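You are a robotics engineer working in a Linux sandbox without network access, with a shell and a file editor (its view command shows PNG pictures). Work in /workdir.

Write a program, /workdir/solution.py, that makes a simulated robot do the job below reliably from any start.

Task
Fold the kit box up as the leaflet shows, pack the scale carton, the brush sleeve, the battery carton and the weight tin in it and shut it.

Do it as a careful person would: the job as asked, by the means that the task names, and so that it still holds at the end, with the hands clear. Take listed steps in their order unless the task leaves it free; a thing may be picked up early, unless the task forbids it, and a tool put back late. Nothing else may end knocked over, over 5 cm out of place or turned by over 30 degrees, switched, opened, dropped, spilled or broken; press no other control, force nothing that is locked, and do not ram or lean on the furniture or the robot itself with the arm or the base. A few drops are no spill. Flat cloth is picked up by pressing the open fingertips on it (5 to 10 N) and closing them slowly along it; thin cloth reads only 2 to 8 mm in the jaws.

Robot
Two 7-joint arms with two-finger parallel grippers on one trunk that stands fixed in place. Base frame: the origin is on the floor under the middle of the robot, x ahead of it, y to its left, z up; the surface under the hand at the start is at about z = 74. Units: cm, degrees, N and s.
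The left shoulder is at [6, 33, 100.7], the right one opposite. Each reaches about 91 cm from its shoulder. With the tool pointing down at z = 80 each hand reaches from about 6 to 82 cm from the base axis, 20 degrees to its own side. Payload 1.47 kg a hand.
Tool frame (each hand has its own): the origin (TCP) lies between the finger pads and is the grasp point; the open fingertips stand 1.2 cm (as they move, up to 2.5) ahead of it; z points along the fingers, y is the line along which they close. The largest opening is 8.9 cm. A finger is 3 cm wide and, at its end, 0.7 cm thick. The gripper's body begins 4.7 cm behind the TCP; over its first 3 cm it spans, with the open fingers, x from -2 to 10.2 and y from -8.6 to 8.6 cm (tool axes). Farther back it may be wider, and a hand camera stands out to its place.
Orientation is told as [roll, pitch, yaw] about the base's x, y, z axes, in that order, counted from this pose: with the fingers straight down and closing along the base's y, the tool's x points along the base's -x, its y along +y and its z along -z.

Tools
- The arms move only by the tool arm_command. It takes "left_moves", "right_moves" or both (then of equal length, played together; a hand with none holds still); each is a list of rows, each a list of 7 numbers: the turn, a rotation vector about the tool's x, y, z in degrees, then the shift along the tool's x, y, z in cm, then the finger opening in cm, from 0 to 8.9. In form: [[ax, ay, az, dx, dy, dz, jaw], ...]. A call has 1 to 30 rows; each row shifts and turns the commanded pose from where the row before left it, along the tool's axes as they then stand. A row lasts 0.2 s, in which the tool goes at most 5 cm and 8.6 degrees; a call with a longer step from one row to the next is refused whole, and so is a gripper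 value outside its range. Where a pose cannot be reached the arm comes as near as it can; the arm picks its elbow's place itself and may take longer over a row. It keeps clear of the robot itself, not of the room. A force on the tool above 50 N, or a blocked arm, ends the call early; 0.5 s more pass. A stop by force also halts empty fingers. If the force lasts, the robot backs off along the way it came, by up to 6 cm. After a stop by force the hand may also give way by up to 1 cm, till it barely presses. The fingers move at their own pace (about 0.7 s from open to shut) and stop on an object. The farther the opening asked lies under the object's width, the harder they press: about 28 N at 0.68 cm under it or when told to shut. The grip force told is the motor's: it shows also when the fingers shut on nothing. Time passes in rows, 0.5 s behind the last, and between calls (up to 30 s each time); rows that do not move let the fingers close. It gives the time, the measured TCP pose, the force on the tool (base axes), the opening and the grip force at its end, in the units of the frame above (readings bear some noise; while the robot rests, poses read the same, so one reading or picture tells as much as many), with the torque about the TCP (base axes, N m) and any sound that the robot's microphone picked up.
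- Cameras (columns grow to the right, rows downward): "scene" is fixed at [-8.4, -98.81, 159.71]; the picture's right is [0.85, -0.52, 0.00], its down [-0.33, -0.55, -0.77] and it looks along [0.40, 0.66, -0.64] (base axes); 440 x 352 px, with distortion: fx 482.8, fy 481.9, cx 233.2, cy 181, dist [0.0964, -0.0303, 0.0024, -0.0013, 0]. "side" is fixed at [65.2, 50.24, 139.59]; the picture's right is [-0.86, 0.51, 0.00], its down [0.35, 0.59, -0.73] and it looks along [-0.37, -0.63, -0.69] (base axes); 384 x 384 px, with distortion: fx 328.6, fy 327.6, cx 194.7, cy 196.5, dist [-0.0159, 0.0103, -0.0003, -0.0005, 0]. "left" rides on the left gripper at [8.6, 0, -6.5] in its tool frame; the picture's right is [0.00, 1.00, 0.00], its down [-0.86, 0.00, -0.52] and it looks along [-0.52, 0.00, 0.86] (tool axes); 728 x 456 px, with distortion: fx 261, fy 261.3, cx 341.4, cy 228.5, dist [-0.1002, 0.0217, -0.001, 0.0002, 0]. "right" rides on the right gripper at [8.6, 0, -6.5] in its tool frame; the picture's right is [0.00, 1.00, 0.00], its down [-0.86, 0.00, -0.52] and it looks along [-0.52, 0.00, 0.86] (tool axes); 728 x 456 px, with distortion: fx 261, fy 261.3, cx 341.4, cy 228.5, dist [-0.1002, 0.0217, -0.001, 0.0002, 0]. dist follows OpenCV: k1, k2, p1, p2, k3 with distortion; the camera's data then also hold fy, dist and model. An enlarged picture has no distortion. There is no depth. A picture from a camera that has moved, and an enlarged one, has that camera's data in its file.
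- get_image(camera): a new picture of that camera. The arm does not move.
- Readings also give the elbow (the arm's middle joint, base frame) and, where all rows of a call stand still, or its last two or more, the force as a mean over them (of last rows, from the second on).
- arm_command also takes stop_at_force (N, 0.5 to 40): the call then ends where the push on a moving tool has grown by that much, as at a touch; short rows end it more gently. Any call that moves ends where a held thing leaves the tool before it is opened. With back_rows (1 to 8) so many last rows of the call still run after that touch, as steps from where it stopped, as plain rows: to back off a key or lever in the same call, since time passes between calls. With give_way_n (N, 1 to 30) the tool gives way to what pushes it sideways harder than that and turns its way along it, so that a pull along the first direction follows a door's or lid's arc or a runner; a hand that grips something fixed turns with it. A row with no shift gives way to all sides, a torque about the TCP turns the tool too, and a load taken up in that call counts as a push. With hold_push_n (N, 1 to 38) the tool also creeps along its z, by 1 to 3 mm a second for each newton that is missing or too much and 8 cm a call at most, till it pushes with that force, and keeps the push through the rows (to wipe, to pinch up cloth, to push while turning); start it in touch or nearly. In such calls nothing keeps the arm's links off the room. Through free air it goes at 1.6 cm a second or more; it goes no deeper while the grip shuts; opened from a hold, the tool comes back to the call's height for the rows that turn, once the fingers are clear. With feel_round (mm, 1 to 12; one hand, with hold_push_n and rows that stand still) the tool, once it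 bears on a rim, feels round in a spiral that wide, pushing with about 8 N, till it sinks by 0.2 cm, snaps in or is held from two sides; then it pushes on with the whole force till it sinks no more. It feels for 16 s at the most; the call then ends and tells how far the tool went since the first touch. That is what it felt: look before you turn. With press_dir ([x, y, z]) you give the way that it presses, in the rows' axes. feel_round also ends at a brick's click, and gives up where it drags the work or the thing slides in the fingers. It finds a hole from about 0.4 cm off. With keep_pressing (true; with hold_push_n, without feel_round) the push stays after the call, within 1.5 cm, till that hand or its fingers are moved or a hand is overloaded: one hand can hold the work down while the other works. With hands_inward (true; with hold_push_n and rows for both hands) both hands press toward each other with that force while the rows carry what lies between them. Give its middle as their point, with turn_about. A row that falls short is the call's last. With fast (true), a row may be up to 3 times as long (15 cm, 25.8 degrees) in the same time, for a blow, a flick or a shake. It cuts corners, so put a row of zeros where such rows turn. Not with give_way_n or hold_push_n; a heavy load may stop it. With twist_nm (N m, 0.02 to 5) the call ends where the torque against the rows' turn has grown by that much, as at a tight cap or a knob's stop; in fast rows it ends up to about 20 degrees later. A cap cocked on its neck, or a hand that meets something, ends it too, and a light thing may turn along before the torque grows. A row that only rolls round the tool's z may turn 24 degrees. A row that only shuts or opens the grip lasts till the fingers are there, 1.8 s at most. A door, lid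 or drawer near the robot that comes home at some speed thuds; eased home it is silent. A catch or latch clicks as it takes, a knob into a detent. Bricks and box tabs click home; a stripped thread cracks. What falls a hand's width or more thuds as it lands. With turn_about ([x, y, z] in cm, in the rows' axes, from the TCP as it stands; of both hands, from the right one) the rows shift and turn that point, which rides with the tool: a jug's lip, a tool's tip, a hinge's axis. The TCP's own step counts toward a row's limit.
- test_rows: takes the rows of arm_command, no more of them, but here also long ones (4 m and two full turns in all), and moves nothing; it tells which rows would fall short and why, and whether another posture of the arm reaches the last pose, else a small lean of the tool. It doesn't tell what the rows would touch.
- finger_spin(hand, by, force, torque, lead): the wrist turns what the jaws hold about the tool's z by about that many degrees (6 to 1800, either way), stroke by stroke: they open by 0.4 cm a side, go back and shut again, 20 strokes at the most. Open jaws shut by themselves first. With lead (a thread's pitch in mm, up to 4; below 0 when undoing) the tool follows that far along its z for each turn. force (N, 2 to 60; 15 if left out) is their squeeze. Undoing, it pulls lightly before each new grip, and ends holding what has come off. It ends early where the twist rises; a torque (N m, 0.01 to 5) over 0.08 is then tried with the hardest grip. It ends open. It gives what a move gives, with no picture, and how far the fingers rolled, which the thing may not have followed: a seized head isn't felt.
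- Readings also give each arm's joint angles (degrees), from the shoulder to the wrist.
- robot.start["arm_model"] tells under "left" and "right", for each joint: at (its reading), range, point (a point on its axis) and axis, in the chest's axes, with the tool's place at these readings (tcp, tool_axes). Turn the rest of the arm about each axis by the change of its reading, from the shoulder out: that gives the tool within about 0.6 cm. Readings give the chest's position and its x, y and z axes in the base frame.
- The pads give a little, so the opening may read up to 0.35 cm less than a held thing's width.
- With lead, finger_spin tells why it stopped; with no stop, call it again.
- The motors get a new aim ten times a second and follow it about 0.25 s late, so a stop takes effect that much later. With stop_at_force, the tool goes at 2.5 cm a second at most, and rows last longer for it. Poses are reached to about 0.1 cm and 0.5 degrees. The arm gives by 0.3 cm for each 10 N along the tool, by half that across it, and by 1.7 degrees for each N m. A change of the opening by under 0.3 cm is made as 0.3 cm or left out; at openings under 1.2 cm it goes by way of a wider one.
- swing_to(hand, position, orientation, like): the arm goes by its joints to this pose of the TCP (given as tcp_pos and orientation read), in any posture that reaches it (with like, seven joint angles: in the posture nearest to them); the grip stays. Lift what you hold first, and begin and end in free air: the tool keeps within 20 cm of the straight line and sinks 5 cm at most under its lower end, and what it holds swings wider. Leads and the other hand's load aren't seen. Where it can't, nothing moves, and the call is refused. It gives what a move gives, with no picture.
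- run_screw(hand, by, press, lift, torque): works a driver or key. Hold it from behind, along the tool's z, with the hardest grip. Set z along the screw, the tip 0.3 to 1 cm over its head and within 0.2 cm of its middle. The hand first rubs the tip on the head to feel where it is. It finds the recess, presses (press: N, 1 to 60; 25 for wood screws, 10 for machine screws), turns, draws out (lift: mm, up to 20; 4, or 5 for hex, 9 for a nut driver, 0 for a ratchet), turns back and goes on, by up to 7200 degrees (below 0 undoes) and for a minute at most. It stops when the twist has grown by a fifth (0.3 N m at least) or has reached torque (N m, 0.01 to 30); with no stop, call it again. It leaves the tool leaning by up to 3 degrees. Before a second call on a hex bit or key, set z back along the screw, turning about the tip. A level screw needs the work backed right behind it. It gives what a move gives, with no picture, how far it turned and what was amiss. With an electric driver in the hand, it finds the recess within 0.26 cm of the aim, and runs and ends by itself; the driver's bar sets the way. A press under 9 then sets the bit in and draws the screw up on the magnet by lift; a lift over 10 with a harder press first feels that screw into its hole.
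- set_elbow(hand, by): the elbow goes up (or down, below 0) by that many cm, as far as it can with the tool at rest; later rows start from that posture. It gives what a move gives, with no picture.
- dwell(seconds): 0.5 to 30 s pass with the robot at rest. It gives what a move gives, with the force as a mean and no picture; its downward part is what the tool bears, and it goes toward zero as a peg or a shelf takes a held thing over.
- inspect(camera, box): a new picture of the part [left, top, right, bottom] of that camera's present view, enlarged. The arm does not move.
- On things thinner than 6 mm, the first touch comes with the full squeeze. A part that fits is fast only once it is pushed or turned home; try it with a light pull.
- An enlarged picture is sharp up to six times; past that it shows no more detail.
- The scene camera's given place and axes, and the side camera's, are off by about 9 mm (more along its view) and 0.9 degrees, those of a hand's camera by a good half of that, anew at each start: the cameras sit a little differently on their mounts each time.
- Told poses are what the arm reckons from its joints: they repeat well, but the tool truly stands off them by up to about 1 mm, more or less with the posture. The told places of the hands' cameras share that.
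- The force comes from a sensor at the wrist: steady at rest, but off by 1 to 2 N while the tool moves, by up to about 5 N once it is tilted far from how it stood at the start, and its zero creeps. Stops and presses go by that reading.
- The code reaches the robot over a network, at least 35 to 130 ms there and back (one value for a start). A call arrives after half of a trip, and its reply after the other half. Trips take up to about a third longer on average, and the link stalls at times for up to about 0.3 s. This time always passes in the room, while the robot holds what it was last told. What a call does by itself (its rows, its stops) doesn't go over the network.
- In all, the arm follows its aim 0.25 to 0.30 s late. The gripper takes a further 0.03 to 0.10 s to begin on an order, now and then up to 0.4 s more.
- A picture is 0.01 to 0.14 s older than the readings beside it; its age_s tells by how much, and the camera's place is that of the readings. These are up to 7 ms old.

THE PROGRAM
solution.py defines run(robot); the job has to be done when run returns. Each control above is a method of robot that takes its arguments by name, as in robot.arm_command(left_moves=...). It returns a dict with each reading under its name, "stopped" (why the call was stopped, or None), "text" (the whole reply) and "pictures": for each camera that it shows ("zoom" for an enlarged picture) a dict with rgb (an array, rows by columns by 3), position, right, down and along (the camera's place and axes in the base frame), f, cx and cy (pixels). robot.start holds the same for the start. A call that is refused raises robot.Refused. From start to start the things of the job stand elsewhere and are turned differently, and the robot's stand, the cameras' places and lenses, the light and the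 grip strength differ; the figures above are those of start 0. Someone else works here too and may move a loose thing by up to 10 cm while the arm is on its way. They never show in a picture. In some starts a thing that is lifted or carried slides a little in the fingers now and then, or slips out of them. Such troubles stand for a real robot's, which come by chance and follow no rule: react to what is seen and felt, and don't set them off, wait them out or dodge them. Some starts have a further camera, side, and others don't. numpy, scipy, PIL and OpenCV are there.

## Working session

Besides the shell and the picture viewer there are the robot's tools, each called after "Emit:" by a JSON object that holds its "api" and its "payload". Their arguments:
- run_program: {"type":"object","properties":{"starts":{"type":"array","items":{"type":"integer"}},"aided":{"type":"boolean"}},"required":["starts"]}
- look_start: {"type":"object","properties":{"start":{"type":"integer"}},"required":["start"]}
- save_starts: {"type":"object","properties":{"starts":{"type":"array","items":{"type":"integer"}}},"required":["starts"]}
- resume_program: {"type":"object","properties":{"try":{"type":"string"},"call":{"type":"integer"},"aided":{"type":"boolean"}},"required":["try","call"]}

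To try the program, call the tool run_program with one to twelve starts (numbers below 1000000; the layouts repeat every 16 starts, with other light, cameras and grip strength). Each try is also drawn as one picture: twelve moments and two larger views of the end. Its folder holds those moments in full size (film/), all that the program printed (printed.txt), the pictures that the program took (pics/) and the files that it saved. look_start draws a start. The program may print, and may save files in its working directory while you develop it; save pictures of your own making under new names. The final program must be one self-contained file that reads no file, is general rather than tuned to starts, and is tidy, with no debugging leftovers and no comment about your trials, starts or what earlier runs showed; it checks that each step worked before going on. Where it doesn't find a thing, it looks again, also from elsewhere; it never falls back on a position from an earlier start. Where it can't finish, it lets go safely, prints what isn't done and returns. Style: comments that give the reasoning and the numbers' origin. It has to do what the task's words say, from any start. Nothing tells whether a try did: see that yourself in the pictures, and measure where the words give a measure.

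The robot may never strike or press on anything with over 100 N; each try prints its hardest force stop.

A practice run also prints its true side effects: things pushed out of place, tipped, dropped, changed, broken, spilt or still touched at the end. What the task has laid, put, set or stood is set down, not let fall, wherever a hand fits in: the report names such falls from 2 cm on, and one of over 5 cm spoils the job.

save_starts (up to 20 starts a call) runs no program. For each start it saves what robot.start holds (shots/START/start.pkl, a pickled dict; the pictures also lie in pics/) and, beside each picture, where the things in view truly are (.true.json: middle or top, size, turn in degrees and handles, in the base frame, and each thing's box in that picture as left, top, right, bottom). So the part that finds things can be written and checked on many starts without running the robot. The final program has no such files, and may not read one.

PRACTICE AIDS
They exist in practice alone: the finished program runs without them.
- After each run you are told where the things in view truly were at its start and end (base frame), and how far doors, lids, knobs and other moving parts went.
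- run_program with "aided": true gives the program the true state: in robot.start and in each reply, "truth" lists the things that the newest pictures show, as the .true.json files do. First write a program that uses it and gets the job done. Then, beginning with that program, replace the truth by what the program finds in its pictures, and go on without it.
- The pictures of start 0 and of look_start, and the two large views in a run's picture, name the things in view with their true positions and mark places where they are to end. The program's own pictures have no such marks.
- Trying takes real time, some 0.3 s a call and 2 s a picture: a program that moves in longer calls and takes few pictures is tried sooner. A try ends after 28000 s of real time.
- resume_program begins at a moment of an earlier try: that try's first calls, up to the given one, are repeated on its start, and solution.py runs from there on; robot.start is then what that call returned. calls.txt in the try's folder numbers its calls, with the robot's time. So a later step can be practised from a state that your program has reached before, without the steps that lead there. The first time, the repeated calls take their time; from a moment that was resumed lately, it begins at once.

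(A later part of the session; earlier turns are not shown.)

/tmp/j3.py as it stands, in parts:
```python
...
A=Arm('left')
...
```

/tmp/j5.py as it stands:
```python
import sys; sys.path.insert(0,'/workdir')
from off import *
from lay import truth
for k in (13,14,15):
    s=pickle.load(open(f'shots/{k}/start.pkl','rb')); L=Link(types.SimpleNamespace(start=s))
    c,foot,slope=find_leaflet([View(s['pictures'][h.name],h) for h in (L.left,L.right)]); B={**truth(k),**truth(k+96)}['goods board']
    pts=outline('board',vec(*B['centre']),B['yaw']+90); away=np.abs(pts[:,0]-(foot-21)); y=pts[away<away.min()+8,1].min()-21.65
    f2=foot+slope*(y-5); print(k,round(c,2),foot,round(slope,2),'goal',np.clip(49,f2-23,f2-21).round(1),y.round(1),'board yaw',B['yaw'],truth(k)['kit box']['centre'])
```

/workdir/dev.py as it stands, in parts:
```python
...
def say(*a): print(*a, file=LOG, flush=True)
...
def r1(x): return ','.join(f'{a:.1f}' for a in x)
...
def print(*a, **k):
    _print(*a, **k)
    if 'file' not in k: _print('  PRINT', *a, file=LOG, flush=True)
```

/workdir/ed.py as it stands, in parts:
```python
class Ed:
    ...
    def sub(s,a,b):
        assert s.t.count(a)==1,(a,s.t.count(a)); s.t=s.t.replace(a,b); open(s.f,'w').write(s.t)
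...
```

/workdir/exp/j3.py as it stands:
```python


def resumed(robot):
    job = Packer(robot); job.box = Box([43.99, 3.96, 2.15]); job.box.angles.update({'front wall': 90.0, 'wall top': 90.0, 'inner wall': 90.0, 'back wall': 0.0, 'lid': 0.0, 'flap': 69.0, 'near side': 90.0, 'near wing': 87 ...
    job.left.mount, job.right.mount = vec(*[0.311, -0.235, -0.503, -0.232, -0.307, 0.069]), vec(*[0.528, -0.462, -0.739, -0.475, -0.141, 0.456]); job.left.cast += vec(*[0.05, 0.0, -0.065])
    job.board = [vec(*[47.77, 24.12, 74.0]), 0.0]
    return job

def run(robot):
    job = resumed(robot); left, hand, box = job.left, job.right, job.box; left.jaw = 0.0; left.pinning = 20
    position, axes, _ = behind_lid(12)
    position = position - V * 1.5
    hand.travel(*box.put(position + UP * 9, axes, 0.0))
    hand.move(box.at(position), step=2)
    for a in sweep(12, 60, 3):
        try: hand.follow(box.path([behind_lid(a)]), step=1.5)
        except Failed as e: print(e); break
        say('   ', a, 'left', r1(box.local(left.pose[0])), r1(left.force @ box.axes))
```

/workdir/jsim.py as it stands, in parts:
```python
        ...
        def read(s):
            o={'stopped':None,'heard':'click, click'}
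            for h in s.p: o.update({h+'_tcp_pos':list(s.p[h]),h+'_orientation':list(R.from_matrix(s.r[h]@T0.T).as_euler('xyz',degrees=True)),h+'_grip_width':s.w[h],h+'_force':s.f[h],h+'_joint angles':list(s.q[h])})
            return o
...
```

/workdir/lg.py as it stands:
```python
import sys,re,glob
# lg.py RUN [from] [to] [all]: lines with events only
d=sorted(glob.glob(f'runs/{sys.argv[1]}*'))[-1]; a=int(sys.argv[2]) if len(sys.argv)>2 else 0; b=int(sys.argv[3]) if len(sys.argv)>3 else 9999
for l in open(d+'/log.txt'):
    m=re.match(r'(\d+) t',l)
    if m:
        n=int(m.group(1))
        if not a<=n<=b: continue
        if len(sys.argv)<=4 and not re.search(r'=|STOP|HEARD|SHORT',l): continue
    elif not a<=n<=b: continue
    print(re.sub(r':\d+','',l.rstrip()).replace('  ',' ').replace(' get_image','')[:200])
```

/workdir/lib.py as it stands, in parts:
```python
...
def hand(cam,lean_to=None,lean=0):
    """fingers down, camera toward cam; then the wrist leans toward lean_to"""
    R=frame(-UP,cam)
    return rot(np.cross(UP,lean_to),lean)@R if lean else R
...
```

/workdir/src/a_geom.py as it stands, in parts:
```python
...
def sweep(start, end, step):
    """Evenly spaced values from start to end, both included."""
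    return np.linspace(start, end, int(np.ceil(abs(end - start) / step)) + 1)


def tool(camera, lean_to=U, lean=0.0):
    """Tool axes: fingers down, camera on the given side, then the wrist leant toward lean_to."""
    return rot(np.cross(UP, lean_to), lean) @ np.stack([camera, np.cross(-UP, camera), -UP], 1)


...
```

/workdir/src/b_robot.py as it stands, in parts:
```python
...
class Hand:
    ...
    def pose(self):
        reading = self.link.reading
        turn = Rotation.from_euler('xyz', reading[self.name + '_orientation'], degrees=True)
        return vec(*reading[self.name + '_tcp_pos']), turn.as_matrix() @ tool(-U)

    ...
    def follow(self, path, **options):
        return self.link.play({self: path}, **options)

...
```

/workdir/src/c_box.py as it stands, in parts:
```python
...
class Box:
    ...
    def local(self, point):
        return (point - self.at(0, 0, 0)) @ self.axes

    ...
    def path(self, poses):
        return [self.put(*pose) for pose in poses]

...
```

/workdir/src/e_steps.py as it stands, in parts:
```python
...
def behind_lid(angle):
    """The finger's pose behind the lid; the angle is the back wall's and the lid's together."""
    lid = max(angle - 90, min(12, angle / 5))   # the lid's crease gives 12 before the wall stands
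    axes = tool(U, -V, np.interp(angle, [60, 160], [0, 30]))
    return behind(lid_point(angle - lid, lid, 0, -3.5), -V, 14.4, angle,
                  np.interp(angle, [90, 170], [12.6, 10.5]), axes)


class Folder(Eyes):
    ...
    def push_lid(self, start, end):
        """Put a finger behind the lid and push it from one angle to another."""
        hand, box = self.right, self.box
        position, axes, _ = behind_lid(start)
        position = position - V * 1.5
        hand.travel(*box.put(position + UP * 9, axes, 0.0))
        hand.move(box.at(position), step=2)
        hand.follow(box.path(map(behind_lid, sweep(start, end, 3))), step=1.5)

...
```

```bash
cd /workdir; cat dev.py; cat mk2.sh; ls runs | tail -20
```

```text
# ---- development hooks
import pickle, sys, os
from PIL import Image
TRUTH = {}
NAMES = {'near side': 'right side', 'far side': 'left side', 'near wing': 'right lid wing', 'far wing': 'left lid wing', 'flap': 'lid flap',
         'near front ear': 'right front ear', 'far front ear': 'left front ear', 'near back ear': 'right back ear', 'far back ear': 'left back ear'}
def true_pose():
    t = TRUTH['kit box']; pose = vec(*t['centre'][:2], (t['yaw'] + 360) % 360 - 180)
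    return pose
def true_angles():
    return {n: TRUTH['kit box ' + NAMES.get(n, n)]['now'] for n in CREASES if 'kit box ' + NAMES.get(n, n) in TRUTH}
LOG = open('log.txt', 'w'); COUNT = [0, 0]; TOLD = {}; JOB = []
def say(*a): print(*a, file=LOG, flush=True)
def record(job, hand, p, tag):
    COUNT[1] += 1; box = getattr(job, 'box', None)
    pickle.dump(dict(p, tag=tag, hand=hand.name, truth=dict(TRUTH), call=COUNT[0], mount=hand.mount, state=box and (box.pose.copy(), dict(box.angles)), jaws=(job.left.jaw, job.right.jaw),
                     read={k: v for k, v in job.link.reading.items() if k.startswith(('left_', 'right_'))}), open(f'p{COUNT[0]:04d}.pkl', 'wb'))
_call = Link.call
def call(self, control, **kw):
    r = _call(self, control, **kw); COUNT[0] += 1
    for t in r.get('truth') or []: TRUTH[t['name']] = t
    f = sys._getframe(1); names = []
    while f:
        if isinstance(f.f_locals.get('self'), Eyes):
            if not JOB: JOB.append(f.f_locals['self'])
            names.append(f'{f.f_code.co_name}:{f.f_lineno}')
        f = f.f_back
    box = getattr(JOB[0], 'box', None) if JOB else None
    out = f"{COUNT[0]} t{self.reading['time']:.0f} {names[0] if names else ''} {control if control != 'arm_command' else ''}"
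    for h in (self.left, self.right):
        if h.name + '_moves' in kw or control == 'dwell' and norm(h.force) > 2:
            p, F = (box.local(h.pose[0]), h.force @ box.axes) if box else (h.pose[0], h.force)
            out += f" {h.name[0].upper()}({p[0]:.1f} {p[1]:.1f} {p[2]:.1f}) F({F[0]:.0f} {F[1]:.0f} {F[2]:.0f}) w{h.width}"
            out += ' J[' + ' '.join(f'{a:.0f}' for a in self.reading[h.name + '_joint angles']) + ']'
    if 'kit box' in TRUTH:
        now = {''.join(w[0] for w in n.split()) if ' ' in n else n: round(a) for n, a in true_angles().items()}
        now = {**{(n.replace('near ', 'n').replace('far ', 'f').replace('front ear', 'fe').replace('back ear', 'be').replace('front wall', 'fw').replace('wall top', 'wt').replace('inner wall', 'iw').replace('back wall', 'bw')): round(a) for n, a in true_angles().items()}}
        now['box'] = ','.join(f'{x:g}' for x in true_pose()) + (f"/{TRUTH['kit box']['tilt']}" if TRUTH['kit box']['tilt'] else '')
        for n in PLACES:
            if n in TRUTH: now[n.split()[0]] = ','.join(f'{x:g}' for x in (*TRUTH[n]['centre'], TRUTH[n]['yaw'], TRUTH[n]['tilt']))
        out += ''.join(f' {k}={v}' for k, v in now.items() if TOLD.get(k, 0) != v); TOLD.update(now)
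    if r.get('stopped'): out += ' STOP ' + r['stopped'][:90].replace('stopped in ', '').replace('the force on the tool changed by as much as was asked', 'touch').split(';')[0]
    if r.get('heard'): out += f" HEARD {r['heard']}"
    for k in r:
        if 'out of reach' in k: out += f' SHORT {r[k]}'
    say(out)
    return r
Link.call = call

_view = Eyes.view
def view(self, hand):
    w = _view(self, hand); record(self, hand, w.picture, sys._getframe(1).f_code.co_name + ' ' + sys._getframe(2).f_code.co_name); return w
Eyes.view = view
def r1(x): return ','.join(f'{a:.1f}' for a in x)
_track = Eyes.track
def track(self, w):
    before = self.box.pose.copy(); ok = _track(self, w); b = Box(self.box.pose); b.angles = self.box.angles
    say(f'  see {COUNT[0]} {fit_pose(b, w, 0.1):.2f} ' + (f'err {r1(self.box.pose - true_pose())}' if 'kit box' in TRUTH else f'at {r1(self.box.pose)}') + ('' if ok else ' LOST') + (' JUMP' if norm((self.box.pose - before)[:2]) > 1.5 else '')); return ok
Eyes.track = track
_fit_angle = fit_angle
def fit_angle(box, w, name, *a):
    s = _fit_angle(box, w, name, *a); say(f'  angle {name} {box.angles[name]:.0f} ({s:.1f}) true {true_angles().get(name)}'); return s
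_find_thing = find_thing
def find_thing(w, name, *a):
    s, p, yaw = _find_thing(w, name, *a); t = TRUTH.get(name.replace('board', 'goods board'))
    if sys._getframe(1).f_code.co_name != 'choose_grip': say(f'  thing {name} {s:.2f} ' + (f"err {r1((p - t['centre'])[:2])} {(yaw - t['yaw'] + 45) % 90 - 45:.0f}" if t else f'at {r1(p)} {yaw:.0f}'))
    return s, p, yaw
_lid_gap = lid_gap
def lid_gap(box, w):
    g = _lid_gap(box, w); say(f"  gap {g}"); return g
_survey = Eyes.survey
def survey(self):
    _survey(self); say('  survey', r1(self.box.pose), 'leaflet', self.leaflet, 'mounts', r1(self.left.mount), r1(self.right.mount))
Eyes.survey = survey
_print = print
def print(*a, **k):
    _print(*a, **k)
    if 'file' not in k: _print('  PRINT', *a, file=LOG, flush=True)
#!/bin/sh
cd /workdir; cat src/*.py dev.py "$@" > solution.py; python3 -m py_compile solution.py
059_start22
060_start19
060_start23
061_start17
062_start18
062_start20
062_start21
064_start21
064_start26
064_start7
065_start21
066_start26
067_start26
068_start200
068_start201
068_start203
068_start204
069_start203
070_start203
071_start204
```

```bash
cd /workdir; python3 lg.py 068_start204 420 460 all | cut -c1-230; echo; grep -n "STOP" runs/062_start20/log.txt | cut -c1-260
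```

```text
420 t838 hold L(3.1 8.4 7.9) F(-2 -0 21) w0.0
421 t840 look R(0.0 -21.9 22.0) F(-0 0 -0) w0.0
422 t840 look R(0.1 -22.0 22.0) F(-0 1 -0) w0.0
423 t840 view
 see 423 0.27 at 44.1,3.8,2.3
424 t843 raise_back_wall R(-1.9 -30.2 11.2) F(-0 1 0) w6.0
425 t844 raise_back_wall R(-2.0 -30.1 11.1) F(-0 1 -0) w6.0
426 t845 raise_back_wall R(-2.0 -28.6 5.3) F(0 1 0) w6.0
427 t846 raise_back_wall R(-2.0 -28.3 4.5) F(-0 1 0) w1.44
428 t847 raise_back_wall R(-2.0 -28.2 4.5) F(0 4 1) w0.32
429 t851 raise_back_wall R(-2.0 -16.7 19.7) F(-3 -1 1) w0.32
430 t855 raise_back_wall dwell L(3.2 8.6 7.9) F(-1 0 19) w0.0
431 t857 raise_back_wall R(-1.9 -24.6 13.2) F(0 1 -1) w0.32
432 t858 raise_back_wall R(-2.0 -24.6 13.2) F(-0 0 -0) w4.0
433 t859 raise_back_wall R(-2.0 -23.8 18.2) F(-0 1 0) w4.0
434 t860 push_lid R(-3.5 -29.7 12.9) F(-1 0 0) w0.0
435 t861 push_lid R(-3.4 -29.8 12.9) F(-0 1 -0) w0.0
436 t862 push_lid R(-3.5 -29.8 3.8) F(-0 -0 0) w0.0
437 t865 push_lid R(-3.4 -24.5 12.3) F(-0 0 0) w0.0 STOP row 12 (left hand): the force on the tool passed its limit at 50 N (the reading
 PRINT Trying again: stopped in row 12 (left hand): the force on the tool passed its limit at 50 N (the readings are from after the stop); the commanded pose is now the measured one
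438 t866 attempt R(-3.4 -24.5 15.3) F(-0 0 -0) w0.0
439 t867 attempt R(-3.4 -24.5 22.0) F(-0 1 -0) w0.0
440 t871 attempt L(3.3 8.6 8.1) F(-7 2 22) w0.0
441 t872 look R(-0.0 -22.0 22.0) F(-0 1 -0) w0.0
442 t872 look R(-0.0 -22.0 22.0) F(-0 0 0) w0.0
443 t872 view
 see 443 0.18 at 44.3,4.6,1.4
444 t875 raise_back_wall R(-2.0 -30.1 11.1) F(-0 1 0) w6.0
445 t876 raise_back_wall R(-2.1 -30.2 11.2) F(-0 1 0) w6.0
446 t877 raise_back_wall R(-2.0 -28.7 5.4) F(-0 1 0) w6.0
447 t878 raise_back_wall R(-2.0 -28.4 4.5) F(-0 2 0) w1.48
448 t879 raise_back_wall R(-2.0 -28.0 4.5) F(1 8 0) w0.32
449 t883 raise_back_wall R(-2.0 -16.7 19.7) F(-3 -2 0) w0.32
450 t887 raise_back_wall dwell L(3.3 7.9 8.0) F(-2 1 20) w0.0
451 t889 raise_back_wall R(-2.0 -24.6 13.3) F(0 1 -1) w0.32
452 t890 raise_back_wall R(-2.0 -24.7 13.2) F(-0 0 -0) w4.0
453 t891 raise_back_wall R(-2.1 -23.9 18.2) F(-1 0 -0) w4.0
454 t892 push_lid R(-3.5 -29.8 12.9) F(-0 1 0) w0.0
455 t893 push_lid R(-3.5 -29.8 12.9) F(-0 1 -0) w0.0
456 t895 push_lid R(-3.5 -29.7 3.9) F(0 -1 1) w0.0
457 t901 push_lid R(-3.5 -8.0 19.2) F(-1 -0 0) w0.0
458 t902 push_lid R(-3.5 -5.1 18.6) F(1 -1 1) w0.0
459 t913 raise_back_wall dwell L(3.4 8.0 8.2) F(-0 3 20) w0.0
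460 t915 raise_back_wall R(-3.5 -24.3 12.2) F(-0 -0 1) w0.0

283:247 t522 roll_front_wall:1052  L(3.5 6.8 6.1) F(-1 -1 3) w3.84 fw=89 wt=15 iw=108 nfe=89 fside=83 ffe=89 box=45.4,-12,-2 STOP row 19 (left hand): the held thing left the tool
483:429 t870 push_lid:1113  R(-3.6 -26.9 9.2) F(-0 -1 0) w0.0 wt=88 lid=1 flap=78 box=46,-1.7,-1 STOP row 9 (left hand): the force on the tool passed its limit at 50 N (the readings
546:481 t961 set_down:1316  L(-3.8 -0.6 3.4) F(0 -0 -1) w5.53 scale=42.5,-1.3,75.4,-93,0 STOP row 7 (left hand): touch
581:507 t996 set_down:1316  L(1.9 -0.4 3.6) F(-0 -0 -0) w2.16 brush=48.2,-1.2,75.2,-93,0 STOP row 8 (left hand): touch
616:533 t1034 set_down:1316  L(6.1 -3.1 3.6) F(-0 -0 -0) w2.4 battery=52.1,-4.2,75.2,177,0 STOP row 9 (left hand): touch
651:559 t1071 set_down:1316  L(5.3 1.9 4.1) F(0 0 -1) w4.17 weight=51.6,0.7,75.3,169,0 STOP row 5 (left hand): touch
```

```bash
cd /workdir; for r in runs/06[0-8]_*; do echo $r; grep -n "push_lid" $r/log.txt | cut -c1-150 | head -8; done 2>/dev/null | head -120; grep -n "43[0-9]" runs/068_start204/calls.txt | head -20 | cut -c1-250
```

```text
runs/060_start19
654:578 t1187 push_lid:1081  R(-3.5 -29.9 12.9) F(-1 1 0) w0.0
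655:579 t1188 push_lid:1081  R(-3.5 -29.7 12.9) F(-0 1 -0) w0.0
656:580 t1189 push_lid:1082  R(-3.4 -29.8 3.9) F(-0 0 0) w0.0 lid=-2 flap=84
657:581 t1196 push_lid:1083  R(-3.4 -8.0 19.1) F(-1 0 -0) w0.0 lid=13 flap=70 box=53.7,-4.7,-3
658:582 t1197 push_lid:1083  R(-3.3 -5.2 18.5) F(-1 -1 -0) w0.0 lid=18
825:709 t1395 push_lid:1081  R(-3.5 -29.8 12.9) F(-1 0 1) w0.0
826:710 t1396 push_lid:1081  R(-3.5 -29.9 13.0) F(-1 1 0) w0.0
827:711 t1398 push_lid:1082  R(-3.5 -29.8 3.9) F(-0 1 0) w0.0
runs/060_start23
487:431 t858 push_lid:1081  R(-3.6 -29.8 12.9) F(-0 1 0) w0.0
488:432 t859 push_lid:1081  R(-3.4 -29.8 13.0) F(-1 1 0) w0.0
489:433 t861 push_lid:1082  R(-3.5 -29.9 3.9) F(-0 0 1) w0.0 lid=-2 flap=84
490:434 t868 push_lid:1083  R(-3.4 -8.0 19.1) F(-0 -0 1) w0.0 wt=93 lid=7 flap=70 fbe=88 box=46.8,-3.1,0/7 scale=54.6,13.3,75.9,-90,0 battery=40.6,14.
491:435 t869 push_lid:1083  R(-3.4 -5.2 18.5) F(0 -0 1) w0.0 bw=75 lid=8 box=46.9,-3.1,0/10
658:562 t1066 push_lid:1081  R(-3.5 -29.7 12.9) F(0 1 1) w0.0
659:563 t1066 push_lid:1081  R(-3.5 -29.8 12.9) F(0 1 1) w0.0
660:564 t1068 push_lid:1082  R(-3.5 -29.8 3.8) F(0 0 1) w0.0
runs/061_start17
478:424 t838 push_lid:1111  R(-3.5 -29.7 12.9) F(-1 -1 -0) w0.0
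479:425 t839 push_lid:1111  R(-3.5 -29.8 13.0) F(-0 -1 0) w0.0
480:426 t841 push_lid:1112  R(-3.5 -29.8 3.9) F(-1 -2 0) w0.0 lid=-2 flap=86
481:427 t847 push_lid:1113  R(-3.5 -7.9 19.1) F(-1 -1 1) w0.0 lid=12 flap=73 box=45.6,-7.9,1
482:428 t849 push_lid:1113  R(-3.4 -5.2 18.5) F(-1 -2 0) w0.0 lid=18 box=45.6,-7.9,1/1
649:555 t1039 push_lid:1111  R(-3.4 -29.8 12.9) F(-1 -1 0) w0.0
650:556 t1040 push_lid:1111  R(-3.6 -29.8 12.9) F(-1 -1 0) w0.0
651:557 t1041 push_lid:1112  R(-3.5 -29.8 3.9) F(-1 -1 0) w0.0
runs/062_start18
478:424 t854 push_lid:1111  R(-3.5 -29.8 12.9) F(-1 0 0) w0.0
479:425 t855 push_lid:1111  R(-3.6 -29.8 12.9) F(-0 1 1) w0.0
480:426 t857 push_lid:1112  R(-3.5 -29.8 3.9) F(-0 -0 1) w0.0 lid=-2 flap=86
481:427 t864 push_lid:1113  R(-3.5 -8.0 19.1) F(-1 -0 0) w0.0 lid=13 flap=71 box=48.1,-4.3,1
482:428 t865 push_lid:1113  R(-3.5 -5.2 18.6) F(-0 -1 1) w0.0 lid=18 box=48.2,-4.3,1/1
649:555 t1060 push_lid:1111  R(-3.5 -29.7 12.9) F(-1 1 1) w0.0 box=48.1,-4.6,1
650:556 t1061 push_lid:1111  R(-3.5 -29.8 12.9) F(-1 1 1) w0.0
651:557 t1063 push_lid:1112  R(-3.5 -29.8 3.9) F(-1 1 1) w0.0
runs/062_start20
480:426 t865 push_lid:1111  R(-3.5 -29.9 12.9) F(1 0 -0) w0.0
481:427 t866 push_lid:1111  R(-3.5 -29.8 12.9) F(0 0 -0) w0.0
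482:428 t868 push_lid:1112  R(-3.5 -29.8 3.9) F(1 -1 -0) w0.0 lid=-2 flap=85
483:429 t870 push_lid:1113  R(-3.6 -26.9 9.2) F(-0 -1 0) w0.0 wt=88 lid=1 flap=78 box=46,-1.7,-1 STOP row 9 (left hand): the force on the tool passed 
501:445 t895 push_lid:1111  R(-3.5 -29.8 12.9) F(1 -1 0) w0.0
502:446 t896 push_lid:1111  R(-3.4 -29.7 13.0) F(0 -0 0) w0.0
503:447 t898 push_lid:1112  R(-3.4 -29.8 4.0) F(1 -1 0) w0.0 lid=-2 flap=91 box=46.1,-2.1,-1
504:448 t904 push_lid:1113  R(-3.5 -7.9 19.2) F(0 -1 -0) w0.0 lid=10 flap=70 box=46.3,-0.8,-2
runs/062_start21
479:425 t849 push_lid:1111  R(-3.5 -29.8 12.9) F(0 0 -1) w0.0
480:426 t850 push_lid:1111  R(-3.5 -29.7 12.9) F(0 0 -0) w0.0
481:427 t852 push_lid:1112  R(-3.6 -29.7 3.9) F(1 -1 0) w0.0 lid=-2 flap=85
482:428 t858 push_lid:1113  R(-3.5 -8.0 19.2) F(-0 -1 -0) w0.0 lid=12 flap=71 box=44.9,-9.6,-2
483:429 t860 push_lid:1113  R(-3.5 -5.2 18.7) F(1 -1 0) w0.0 lid=17
runs/064_start21
484:429 t871 push_lid:1140  R(-3.4 -29.8 13.0) F(0 0 -0) w0.0
485:430 t872 push_lid:1140  R(-3.5 -29.8 13.0) F(0 0 -0) w0.0
486:431 t874 push_lid:1141  R(-3.5 -29.8 3.9) F(1 -1 -0) w0.0 lid=-2 flap=84
487:432 t881 push_lid:1142  R(-3.5 -8.0 19.2) F(-0 -1 -1) w0.0 lid=10 flap=71 nfe=91 ffe=91 box=44.7,-10.1,-3
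488:433 t882 push_lid:1142  R(-3.5 -5.2 18.7) F(1 -1 0) w0.0 lid=17
655:560 t1079 push_lid:1140  R(-3.4 -29.8 12.9) F(0 0 -0) w0.0
656:561 t1080 push_lid:1140  R(-3.5 -29.8 12.9) F(-0 0 -1) w0.0
657:562 t1082 push_lid:1141  R(-3.5 -29.8 3.9) F(-0 0 -1) w0.0
runs/064_start26
498:441 t864 push_lid:1140  R(-3.6 -29.9 13.0) F(-0 -0 1) w0.0
499:442 t865 push_lid:1140  R(-3.5 -29.7 13.0) F(0 -0 1) w0.0
500:443 t866 push_lid:1141  R(-3.5 -29.8 3.9) F(-0 -1 2) w0.0 lid=-2 flap=87
501:444 t873 push_lid:1142  R(-3.5 -7.9 19.1) F(-1 -1 1) w0.0 wt=80 iw=99 lid=10 flap=71 nfe=91 ffe=91 box=42.2,-4.7,-2
502:445 t874 push_lid:1142  R(-3.5 -5.1 18.5) F(-0 -2 1) w0.0 lid=17
669:572 t1068 push_lid:1140  R(-3.5 -29.6 12.8) F(0 -0 1) w0.0 box=41.9,-4.9,-2
670:573 t1069 push_lid:1140  R(-3.4 -29.8 12.9) F(-0 -0 1) w0.0
671:574 t1071 push_lid:1141  R(-3.4 -29.8 4.0) F(0 -0 1) w0.0
runs/064_start7
482:427 t882 push_lid:1140  R(-3.6 -29.8 12.9) F(-0 1 0) w0.0
483:428 t883 push_lid:1140  R(-3.5 -29.7 12.9) F(-0 0 0) w0.0
484:429 t884 push_lid:1141  R(-3.4 -29.7 3.9) F(-1 -1 1) w0.0 lid=-2 flap=86
485:430 t891 push_lid:1142  R(-3.5 -7.9 19.2) F(-0 -1 0) w0.0 lid=10 flap=70 box=46,-6.8,1
486:431 t893 push_lid:1142  R(-3.5 -5.1 18.6) F(-0 -1 0) w0.0 lid=18
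653:558 t1101 push_lid:1140  R(-3.4 -29.9 13.0) F(-1 1 0) w0.0 lid=5
654:559 t1102 push_lid:1140  R(-3.4 -29.8 13.0) F(-0 1 1) w0.0
655:560 t1104 push_lid:1141  R(-3.5 -29.7 3.9) F(-0 0 0) w0.0
runs/065_start21
runs/066_start26
286:221 t1244 push_lid:1143  R(-3.5 -29.8 13.0) F(-0 -1 1) w0.0
287:222 t1245 push_lid:1143  R(-3.5 -29.7 12.9) F(0 -0 1) w0.0
288:223 t1247 push_lid:1144  R(-3.5 -29.8 3.9) F(0 -0 1) w0.0
289:224 t1254 push_lid:1145  R(-3.4 -8.2 19.1) F(0 -1 0) w0.0 lid=11
290:225 t1254 push_lid:1145  R(-3.5 -7.4 19.0) F(-0 -1 0) w0.0
runs/067_start26
211:160 t1169 push_lid:1143  R(-3.5 -29.8 13.0) F(-0 -1 1) w0.0
212:161 t1170 push_lid:1143  R(-3.5 -29.8 12.9) F(-0 -0 1) w0.0
213:162 t1172 push_lid:1144  R(-3.4 -29.8 3.8) F(0 -0 1) w0.0
214:163 t1179 push_lid:1145  R(-3.5 -8.3 19.2) F(0 -1 1) w0.0 lid=11
215:164 t1180 push_lid:1145  R(-3.6 -7.5 19.0) F(0 -1 1) w0.0
248:191 t1227 push_lid:1143  R(-3.4 -29.7 13.0) F(-0 -0 0) w0.0
249:192 t1228 push_lid:1143  R(-3.5 -29.8 12.8) F(0 -0 0) w0.0
250:193 t1229 push_lid:1144  R(-3.5 -29.8 3.9) F(0 -0 0) w0.0
runs/068_start200
491:435 t868 push_lid:1188  R(-3.5 -29.8 12.9) F(-0 -1 1) w0.0
492:436 t868 push_lid:1188  R(-3.5 -29.8 13.0) F(0 -1 1) w0.0
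493:437 t870 push_lid:1189  R(-3.5 -29.8 3.9) F(0 -2 1) w0.0
494:438 t876 push_lid:1190  R(-3.5 -8.0 19.2) F(0 -2 1) w0.0
495:439 t878 push_lid:1190  R(-3.5 -5.2 18.6) F(-1 -2 1) w0.0
662:566 t1073 push_lid:1188  R(-3.5 -29.7 12.9) F(0 -1 1) w0.0
663:567 t1074 push_lid:1188  R(-3.6 -29.7 12.9) F(0 -1 1) w0.0
664:568 t1075 push_lid:1189  R(-3.5 -29.8 3.9) F(0 -1 1) w0.0
runs/068_start201
508:450 t903 push_lid:1188  R(-3.5 -29.8 13.0) F(-0 -1 0) w0.0
509:451 t904 push_lid:1188  R(-3.6 -29.8 12.8) F(-0 -0 0) w0.0
510:452 t906 push_lid:1189  R(-3.6 -29.8 3.8) F(0 -1 0) w0.0
511:453 t912 push_lid:1190  R(-3.4 -8.0 19.0) F(-0 -1 -0) w0.0
512:454 t914 push_lid:1190  R(-3.4 -5.1 18.4) F(-1 -2 1) w0.0
697:593 t1128 push_lid:1188  R(-3.5 -29.7 13.0) F(0 -0 -0) w0.0
698:594 t1129 push_lid:1188  R(-3.4 -29.8 12.9) F(-0 -0 -0) w0.0
699:595 t1131 push_lid:1189  R(-3.5 -29.8 3.9) F(-0 -0 -0) w0.0
runs/068_start203
runs/068_start204
490:434 t860 push_lid:1188  R(-3.5 -29.7 12.9) F(-1 0 0) w0.0
491:435 t861 push_lid:1188  R(-3.4 -29.8 12.9) F(-0 1 -0) w0.0
492:436 t862 push_lid:1189  R(-3.5 -29.8 3.8) F(-0 -0 0) w0.0
493:437 t865 push_lid:1190  R(-3.4 -24.5 12.3) F(-0 0 0) w0.0 STOP row 12 (left hand): the force on the tool passed its limit at 50 N (the reading
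512:454 t892 push_lid:1188  R(-3.5 -29.8 12.9) F(-0 1 0) w0.0
513:455 t893 push_lid:1188  R(-3.5 -29.8 12.9) F(-0 1 -0) w0.0
213:213 432.3 s arm_command
214:214 433.6 s arm_command
215:215 434.4 s arm_command
216:216 435.8 s arm_command
217:217 436.6 s arm_command
218:218 436.6 s get_image
219:219 439.4 s arm_command
430:430 854.7 s dwell
431:431 856.7 s arm_command
432:432 857.9 s arm_command
433:433 858.8 s arm_command
434:434 860.0 s arm_command
435:435 860.8 s arm_command
436:436 862.4 s arm_command
437:437 865.3 s arm_command
438:438 866.1 s arm_command
439:439 867.0 s arm_command
```

```bash
cd /workdir
python3 - <<'E'
s=open('exp/j3.py').read()
i=s.index('    for a in sweep(12, 60, 3)')
s=s[:i]+'''    A = sweep(12, 110, 3)
    def show(tag):
        say('   ', tag, 'left', r1(box.local(left.pose[0])), r1(left.force @ box.axes))
    try:
        hand.follow(box.path(map(behind_lid, A[:9])), step=1.5); show(A[8])
        robot.inspect(camera='scene', box=[120, 120, 330, 290])
        for a in A[9:14]:
            hand.follow(box.path([behind_lid(a)]), step=1.5); show(a)
        robot.inspect(camera='scene', box=[120, 120, 330, 290])
    except Failed as e: print(e)
'''
open('exp/j4.py','w').write(s)
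E
./mk2.sh exp/j4.py; cat runs/071_start204/calls.txt | tail -3; ls runs/071_start204 runs/071_start204/pics | head -30
```

```text
451 874.1 s arm_command
452 874.9 s arm_command
453 875.7 s arm_command
runs/071_start204:
calls.txt
film
film.png
log.txt
printed.txt
solution.pyls: cannot access 'runs/071_start204/pics': No such file or directory
```

Emit:
{"api": "resume_program", "payload": {"try": "068_start204", "call": 433, "aided": true}}

```text
start 204: the program ran to its end; ended at 869 s after 11 calls; force stops 0; side effects: kit front is still touched; kit roll is still touched; kit lid is still touched; kit flap is still touched; picture: runs/072_start204/film.png
truly, at the start (base frame, cm): kit box middle [46.6, -11.2, 74.1], turned -169.0 degrees; scale carton middle [57.7, 24.3, 75.9], turned -90.0 degrees; kit box inside top [46.6, -11.3, 74.3], turned -169.0 degrees; brush sleeve middle [49.7, 24.3, 75.7], turned -90.0 degrees; battery carton middle [43.7, 25.2, 75.7], turned -90.0 degrees; weight tin middle [37.3, 23.2, 75.8], turned -90.0 degrees; kit box back wall middle [48.5, -21.3, 74.1], turned to -0.0 degrees (shut 90.0, open 0.0); kit box right side middle [34.5, -13.5, 74.1], turned to 0.0 degrees (shut 90.0, open 0.0); goods board middle [47.7, 24.3, 74.4], turned -90.0 degrees; kit box front wall middle [44.6, -1.0, 74.1], turned to -0.0 degrees (shut 90.0, open 0.0); kit box right back ear middle [36.4, -23.5, 74.1], turned to 0.0 degrees (shut 90.0, open 0.0); kit box left side middle [58.7, -8.8, 74.1], turned to 0.0 degrees (shut 90.0, open 0.0); kit box wall top middle [44.1, 1.9, 74.1], turned to -0.0 degrees (shut 90.0, open 0.0); kit box right front ear middle [32.6, -3.4, 74.1], turned to -0.0 degrees (shut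 90.0, open 0.0); kit box left back ear middle [60.6, -18.9, 74.1], turned to 0.0 degrees (shut 90.0, open 0.0); kit box inner wall middle [43.5, 4.8, 74.1], turned to -0.0 degrees (shut 90.0, open 0.0)
truly, at the end (base frame, cm): kit box middle [44.1, 4.7, 74.1], turned -178.0 degrees; scale carton middle [57.7, 24.3, 75.9], turned -90.0 degrees; kit box inside top [44.1, 4.5, 74.3], turned -178.0 degrees; brush sleeve middle [49.7, 24.3, 75.7], turned -90.0 degrees; battery carton middle [43.7, 25.2, 75.7], turned -90.0 degrees; weight tin middle [37.3, 23.2, 75.8], turned -90.0 degrees; kit box wall top middle [43.8, 11.9, 79.4], turned to 91.6 degrees (shut 90.0, open 0.0); kit box lid flap middle [44.9, -15.5, 90.0], turned to 71.8 degrees (shut 90.0, open 0.0); kit box front wall middle [43.7, 12.3, 76.8], turned to 90.5 degrees (shut 90.0, open 0.0); kit box inner wall middle [43.8, 11.6, 76.8], turned to 87.6 degrees (shut 90.0, open 0.0); kit box lid middle [44.8, -11.9, 82.7], turned to 11.6 degrees (shut 90.0, open 0.0); kit box right lid wing middle [35.5, -11.0, 84.3], turned to 89.3 degrees (shut 90.0, open 0.0); kit box right front ear middle [37.0, 11.7, 76.8], turned to 90.0 degrees (shut 90.0, open 0.0); kit box left side middle [53.7, 5.1, 76.8], turned to 89.5 degrees (shut 90.0, open 0.0); goods board middle [47.7, 24.3, 74.4], turned -90.0 degrees; kit box left lid wing middle [53.9, -10.2, 84.3], turned to 89.3 degrees (shut 90.0, open 0.0)
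truly, parts that move: kit box back wall turns from 90 (shut) to 0 (open) degrees: -0 at the start, -0 to -0 on the way, -0 at the end; kit box right side turns from 90 (shut) to 0 (open) degrees: 0 at the start, 0 to 89.6 on the way, 89.6 at the end; kit box front wall turns from 90 (shut) to 0 (open) degrees: -0 at the start, -0 to 90.5 on the way, 90.5 at the end; kit box right back ear turns from 90 (shut) to 0 (open) degrees: 0 at the start, 0 to 0 on the way, 0 at the end; kit box left side turns from 90 (shut) to 0 (open) degrees: 0 at the start, 0 to 89.6 on the way, 89.5 at the end; kit box wall top turns from 90 (shut) to 0 (open) degrees: -0 at the start, -0 to 91.9 on the way, 91.6 at the end; kit box right front ear turns from 90 (shut) to 0 (open) degrees: -0 at the start, -0 to 90 on the way, 90 at the end; kit box left back ear turns from 90 (shut) to 0 (open) degrees: 0 at the start, 0 to 0 on the way, 0 at the end
```

```bash
cd /workdir; cut -c1-190 runs/072_start204/log.txt | sed 's/J\[[^]]*\]//'; ls runs/072_start204/pics
```

```text
1 t860   R(41.7 -26.0 86.8) F(-0 0 0) w0.0  fw=90 wt=92 iw=87 flap=70 nside=90 nwing=89 nfe=90 fside=90 box=44,4,3 scale=57.7,24.3,75.9,-90,0 brush=49.7,24.3,75.7,-9
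2 t861   R(41.5 -25.9 87.0) F(-0 0 -0) w0.0 
3 t862   R(41.6 -25.9 77.9) F(-1 -0 0) w0.0  lid=-2 flap=86
4 t865   R(41.4 -21.6 85.2) F(-2 -10 5) w0.0  iw=88 lid=8 flap=79 fwing=89 box=44.1,4.7,2
    35.75757575757576 left 3.2,8.5,8.0 -0.0,2.5,19.9
5 t866   R(41.4 -20.9 86.0) F(-1 -8 5) w0.0  lid=10 flap=76
    38.72727272727273 left 3.2,8.5,8.0 0.0,2.8,20.4
6 t866   R(41.4 -20.3 86.8) F(-1 -8 5) w0.0  flap=74
    41.696969696969695 left 3.2,8.5,8.0 0.1,2.6,20.3
7 t867   R(41.4 -19.7 87.5) F(-1 -8 6) w0.0  flap=72
    44.666666666666664 left 3.2,8.5,8.0 0.2,2.5,20.1
8 t868   R(41.3 -19.0 88.1) F(-1 -6 5) w0.0  lid=11
    47.63636363636364 left 3.2,8.5,8.0 0.2,2.4,20.2
9 t869   R(41.3 -18.2 88.8) F(-1 -5 4) w0.0  lid=12
    50.60606060606061 left 3.2,8.5,8.0 0.4,2.2,19.5
490_zoom.json
490_zoom.png
496_zoom.json
496_zoom.png
```

```bash
cd /workdir; python3 - <<'E'
from ed import Ed
e=Ed('e_steps.py')
e.sub("""    axes = tool(U, -V, np.interp(angle, [60, 160], [0, 30]))
""","""    # While the lid is low, an upright finger would push it edge-on: a leaning one ramps it up.
    axes = tool(U, -V, np.interp(angle, [20, 60, 160], [40, 0, 30]))
""")
e=Ed('e_steps.py')
e.sub("position = position - V * 1.5\n        hand.travel","position = position - V * 3.5\n        hand.travel")
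E
cat ed.py; grep -n "V \* 3.5\|\[40, 0, 30\]" src/e_steps.py
python3 - <<'E'
s=open('/workdir/exp/j3.py').read().replace('V * 1.5','V * 3.5').replace('sweep(12, 60, 3)','sweep(12, 72, 6)')
open('/workdir/exp/j5.py','w').write(s)
E
./mk2.sh exp/j5.py
```

```text
class Ed:
    def __init__(s,f): s.f='/workdir/src/'+f; s.t=open(s.f).read()
    def sub(s,a,b):
        assert s.t.count(a)==1,(a,s.t.count(a)); s.t=s.t.replace(a,b); open(s.f,'w').write(s.t)
    def rep(s,a,b,new):
        i=s.t.index(a); j=s.t.index(b,i) if b else len(s.t); s.t=s.t[:i]+new+s.t[j:]; open(s.f,'w').write(s.t)
34:    axes = tool(U, -V, np.interp(angle, [20, 60, 160], [40, 0, 30]))
396:        position = position - V * 3.5
```

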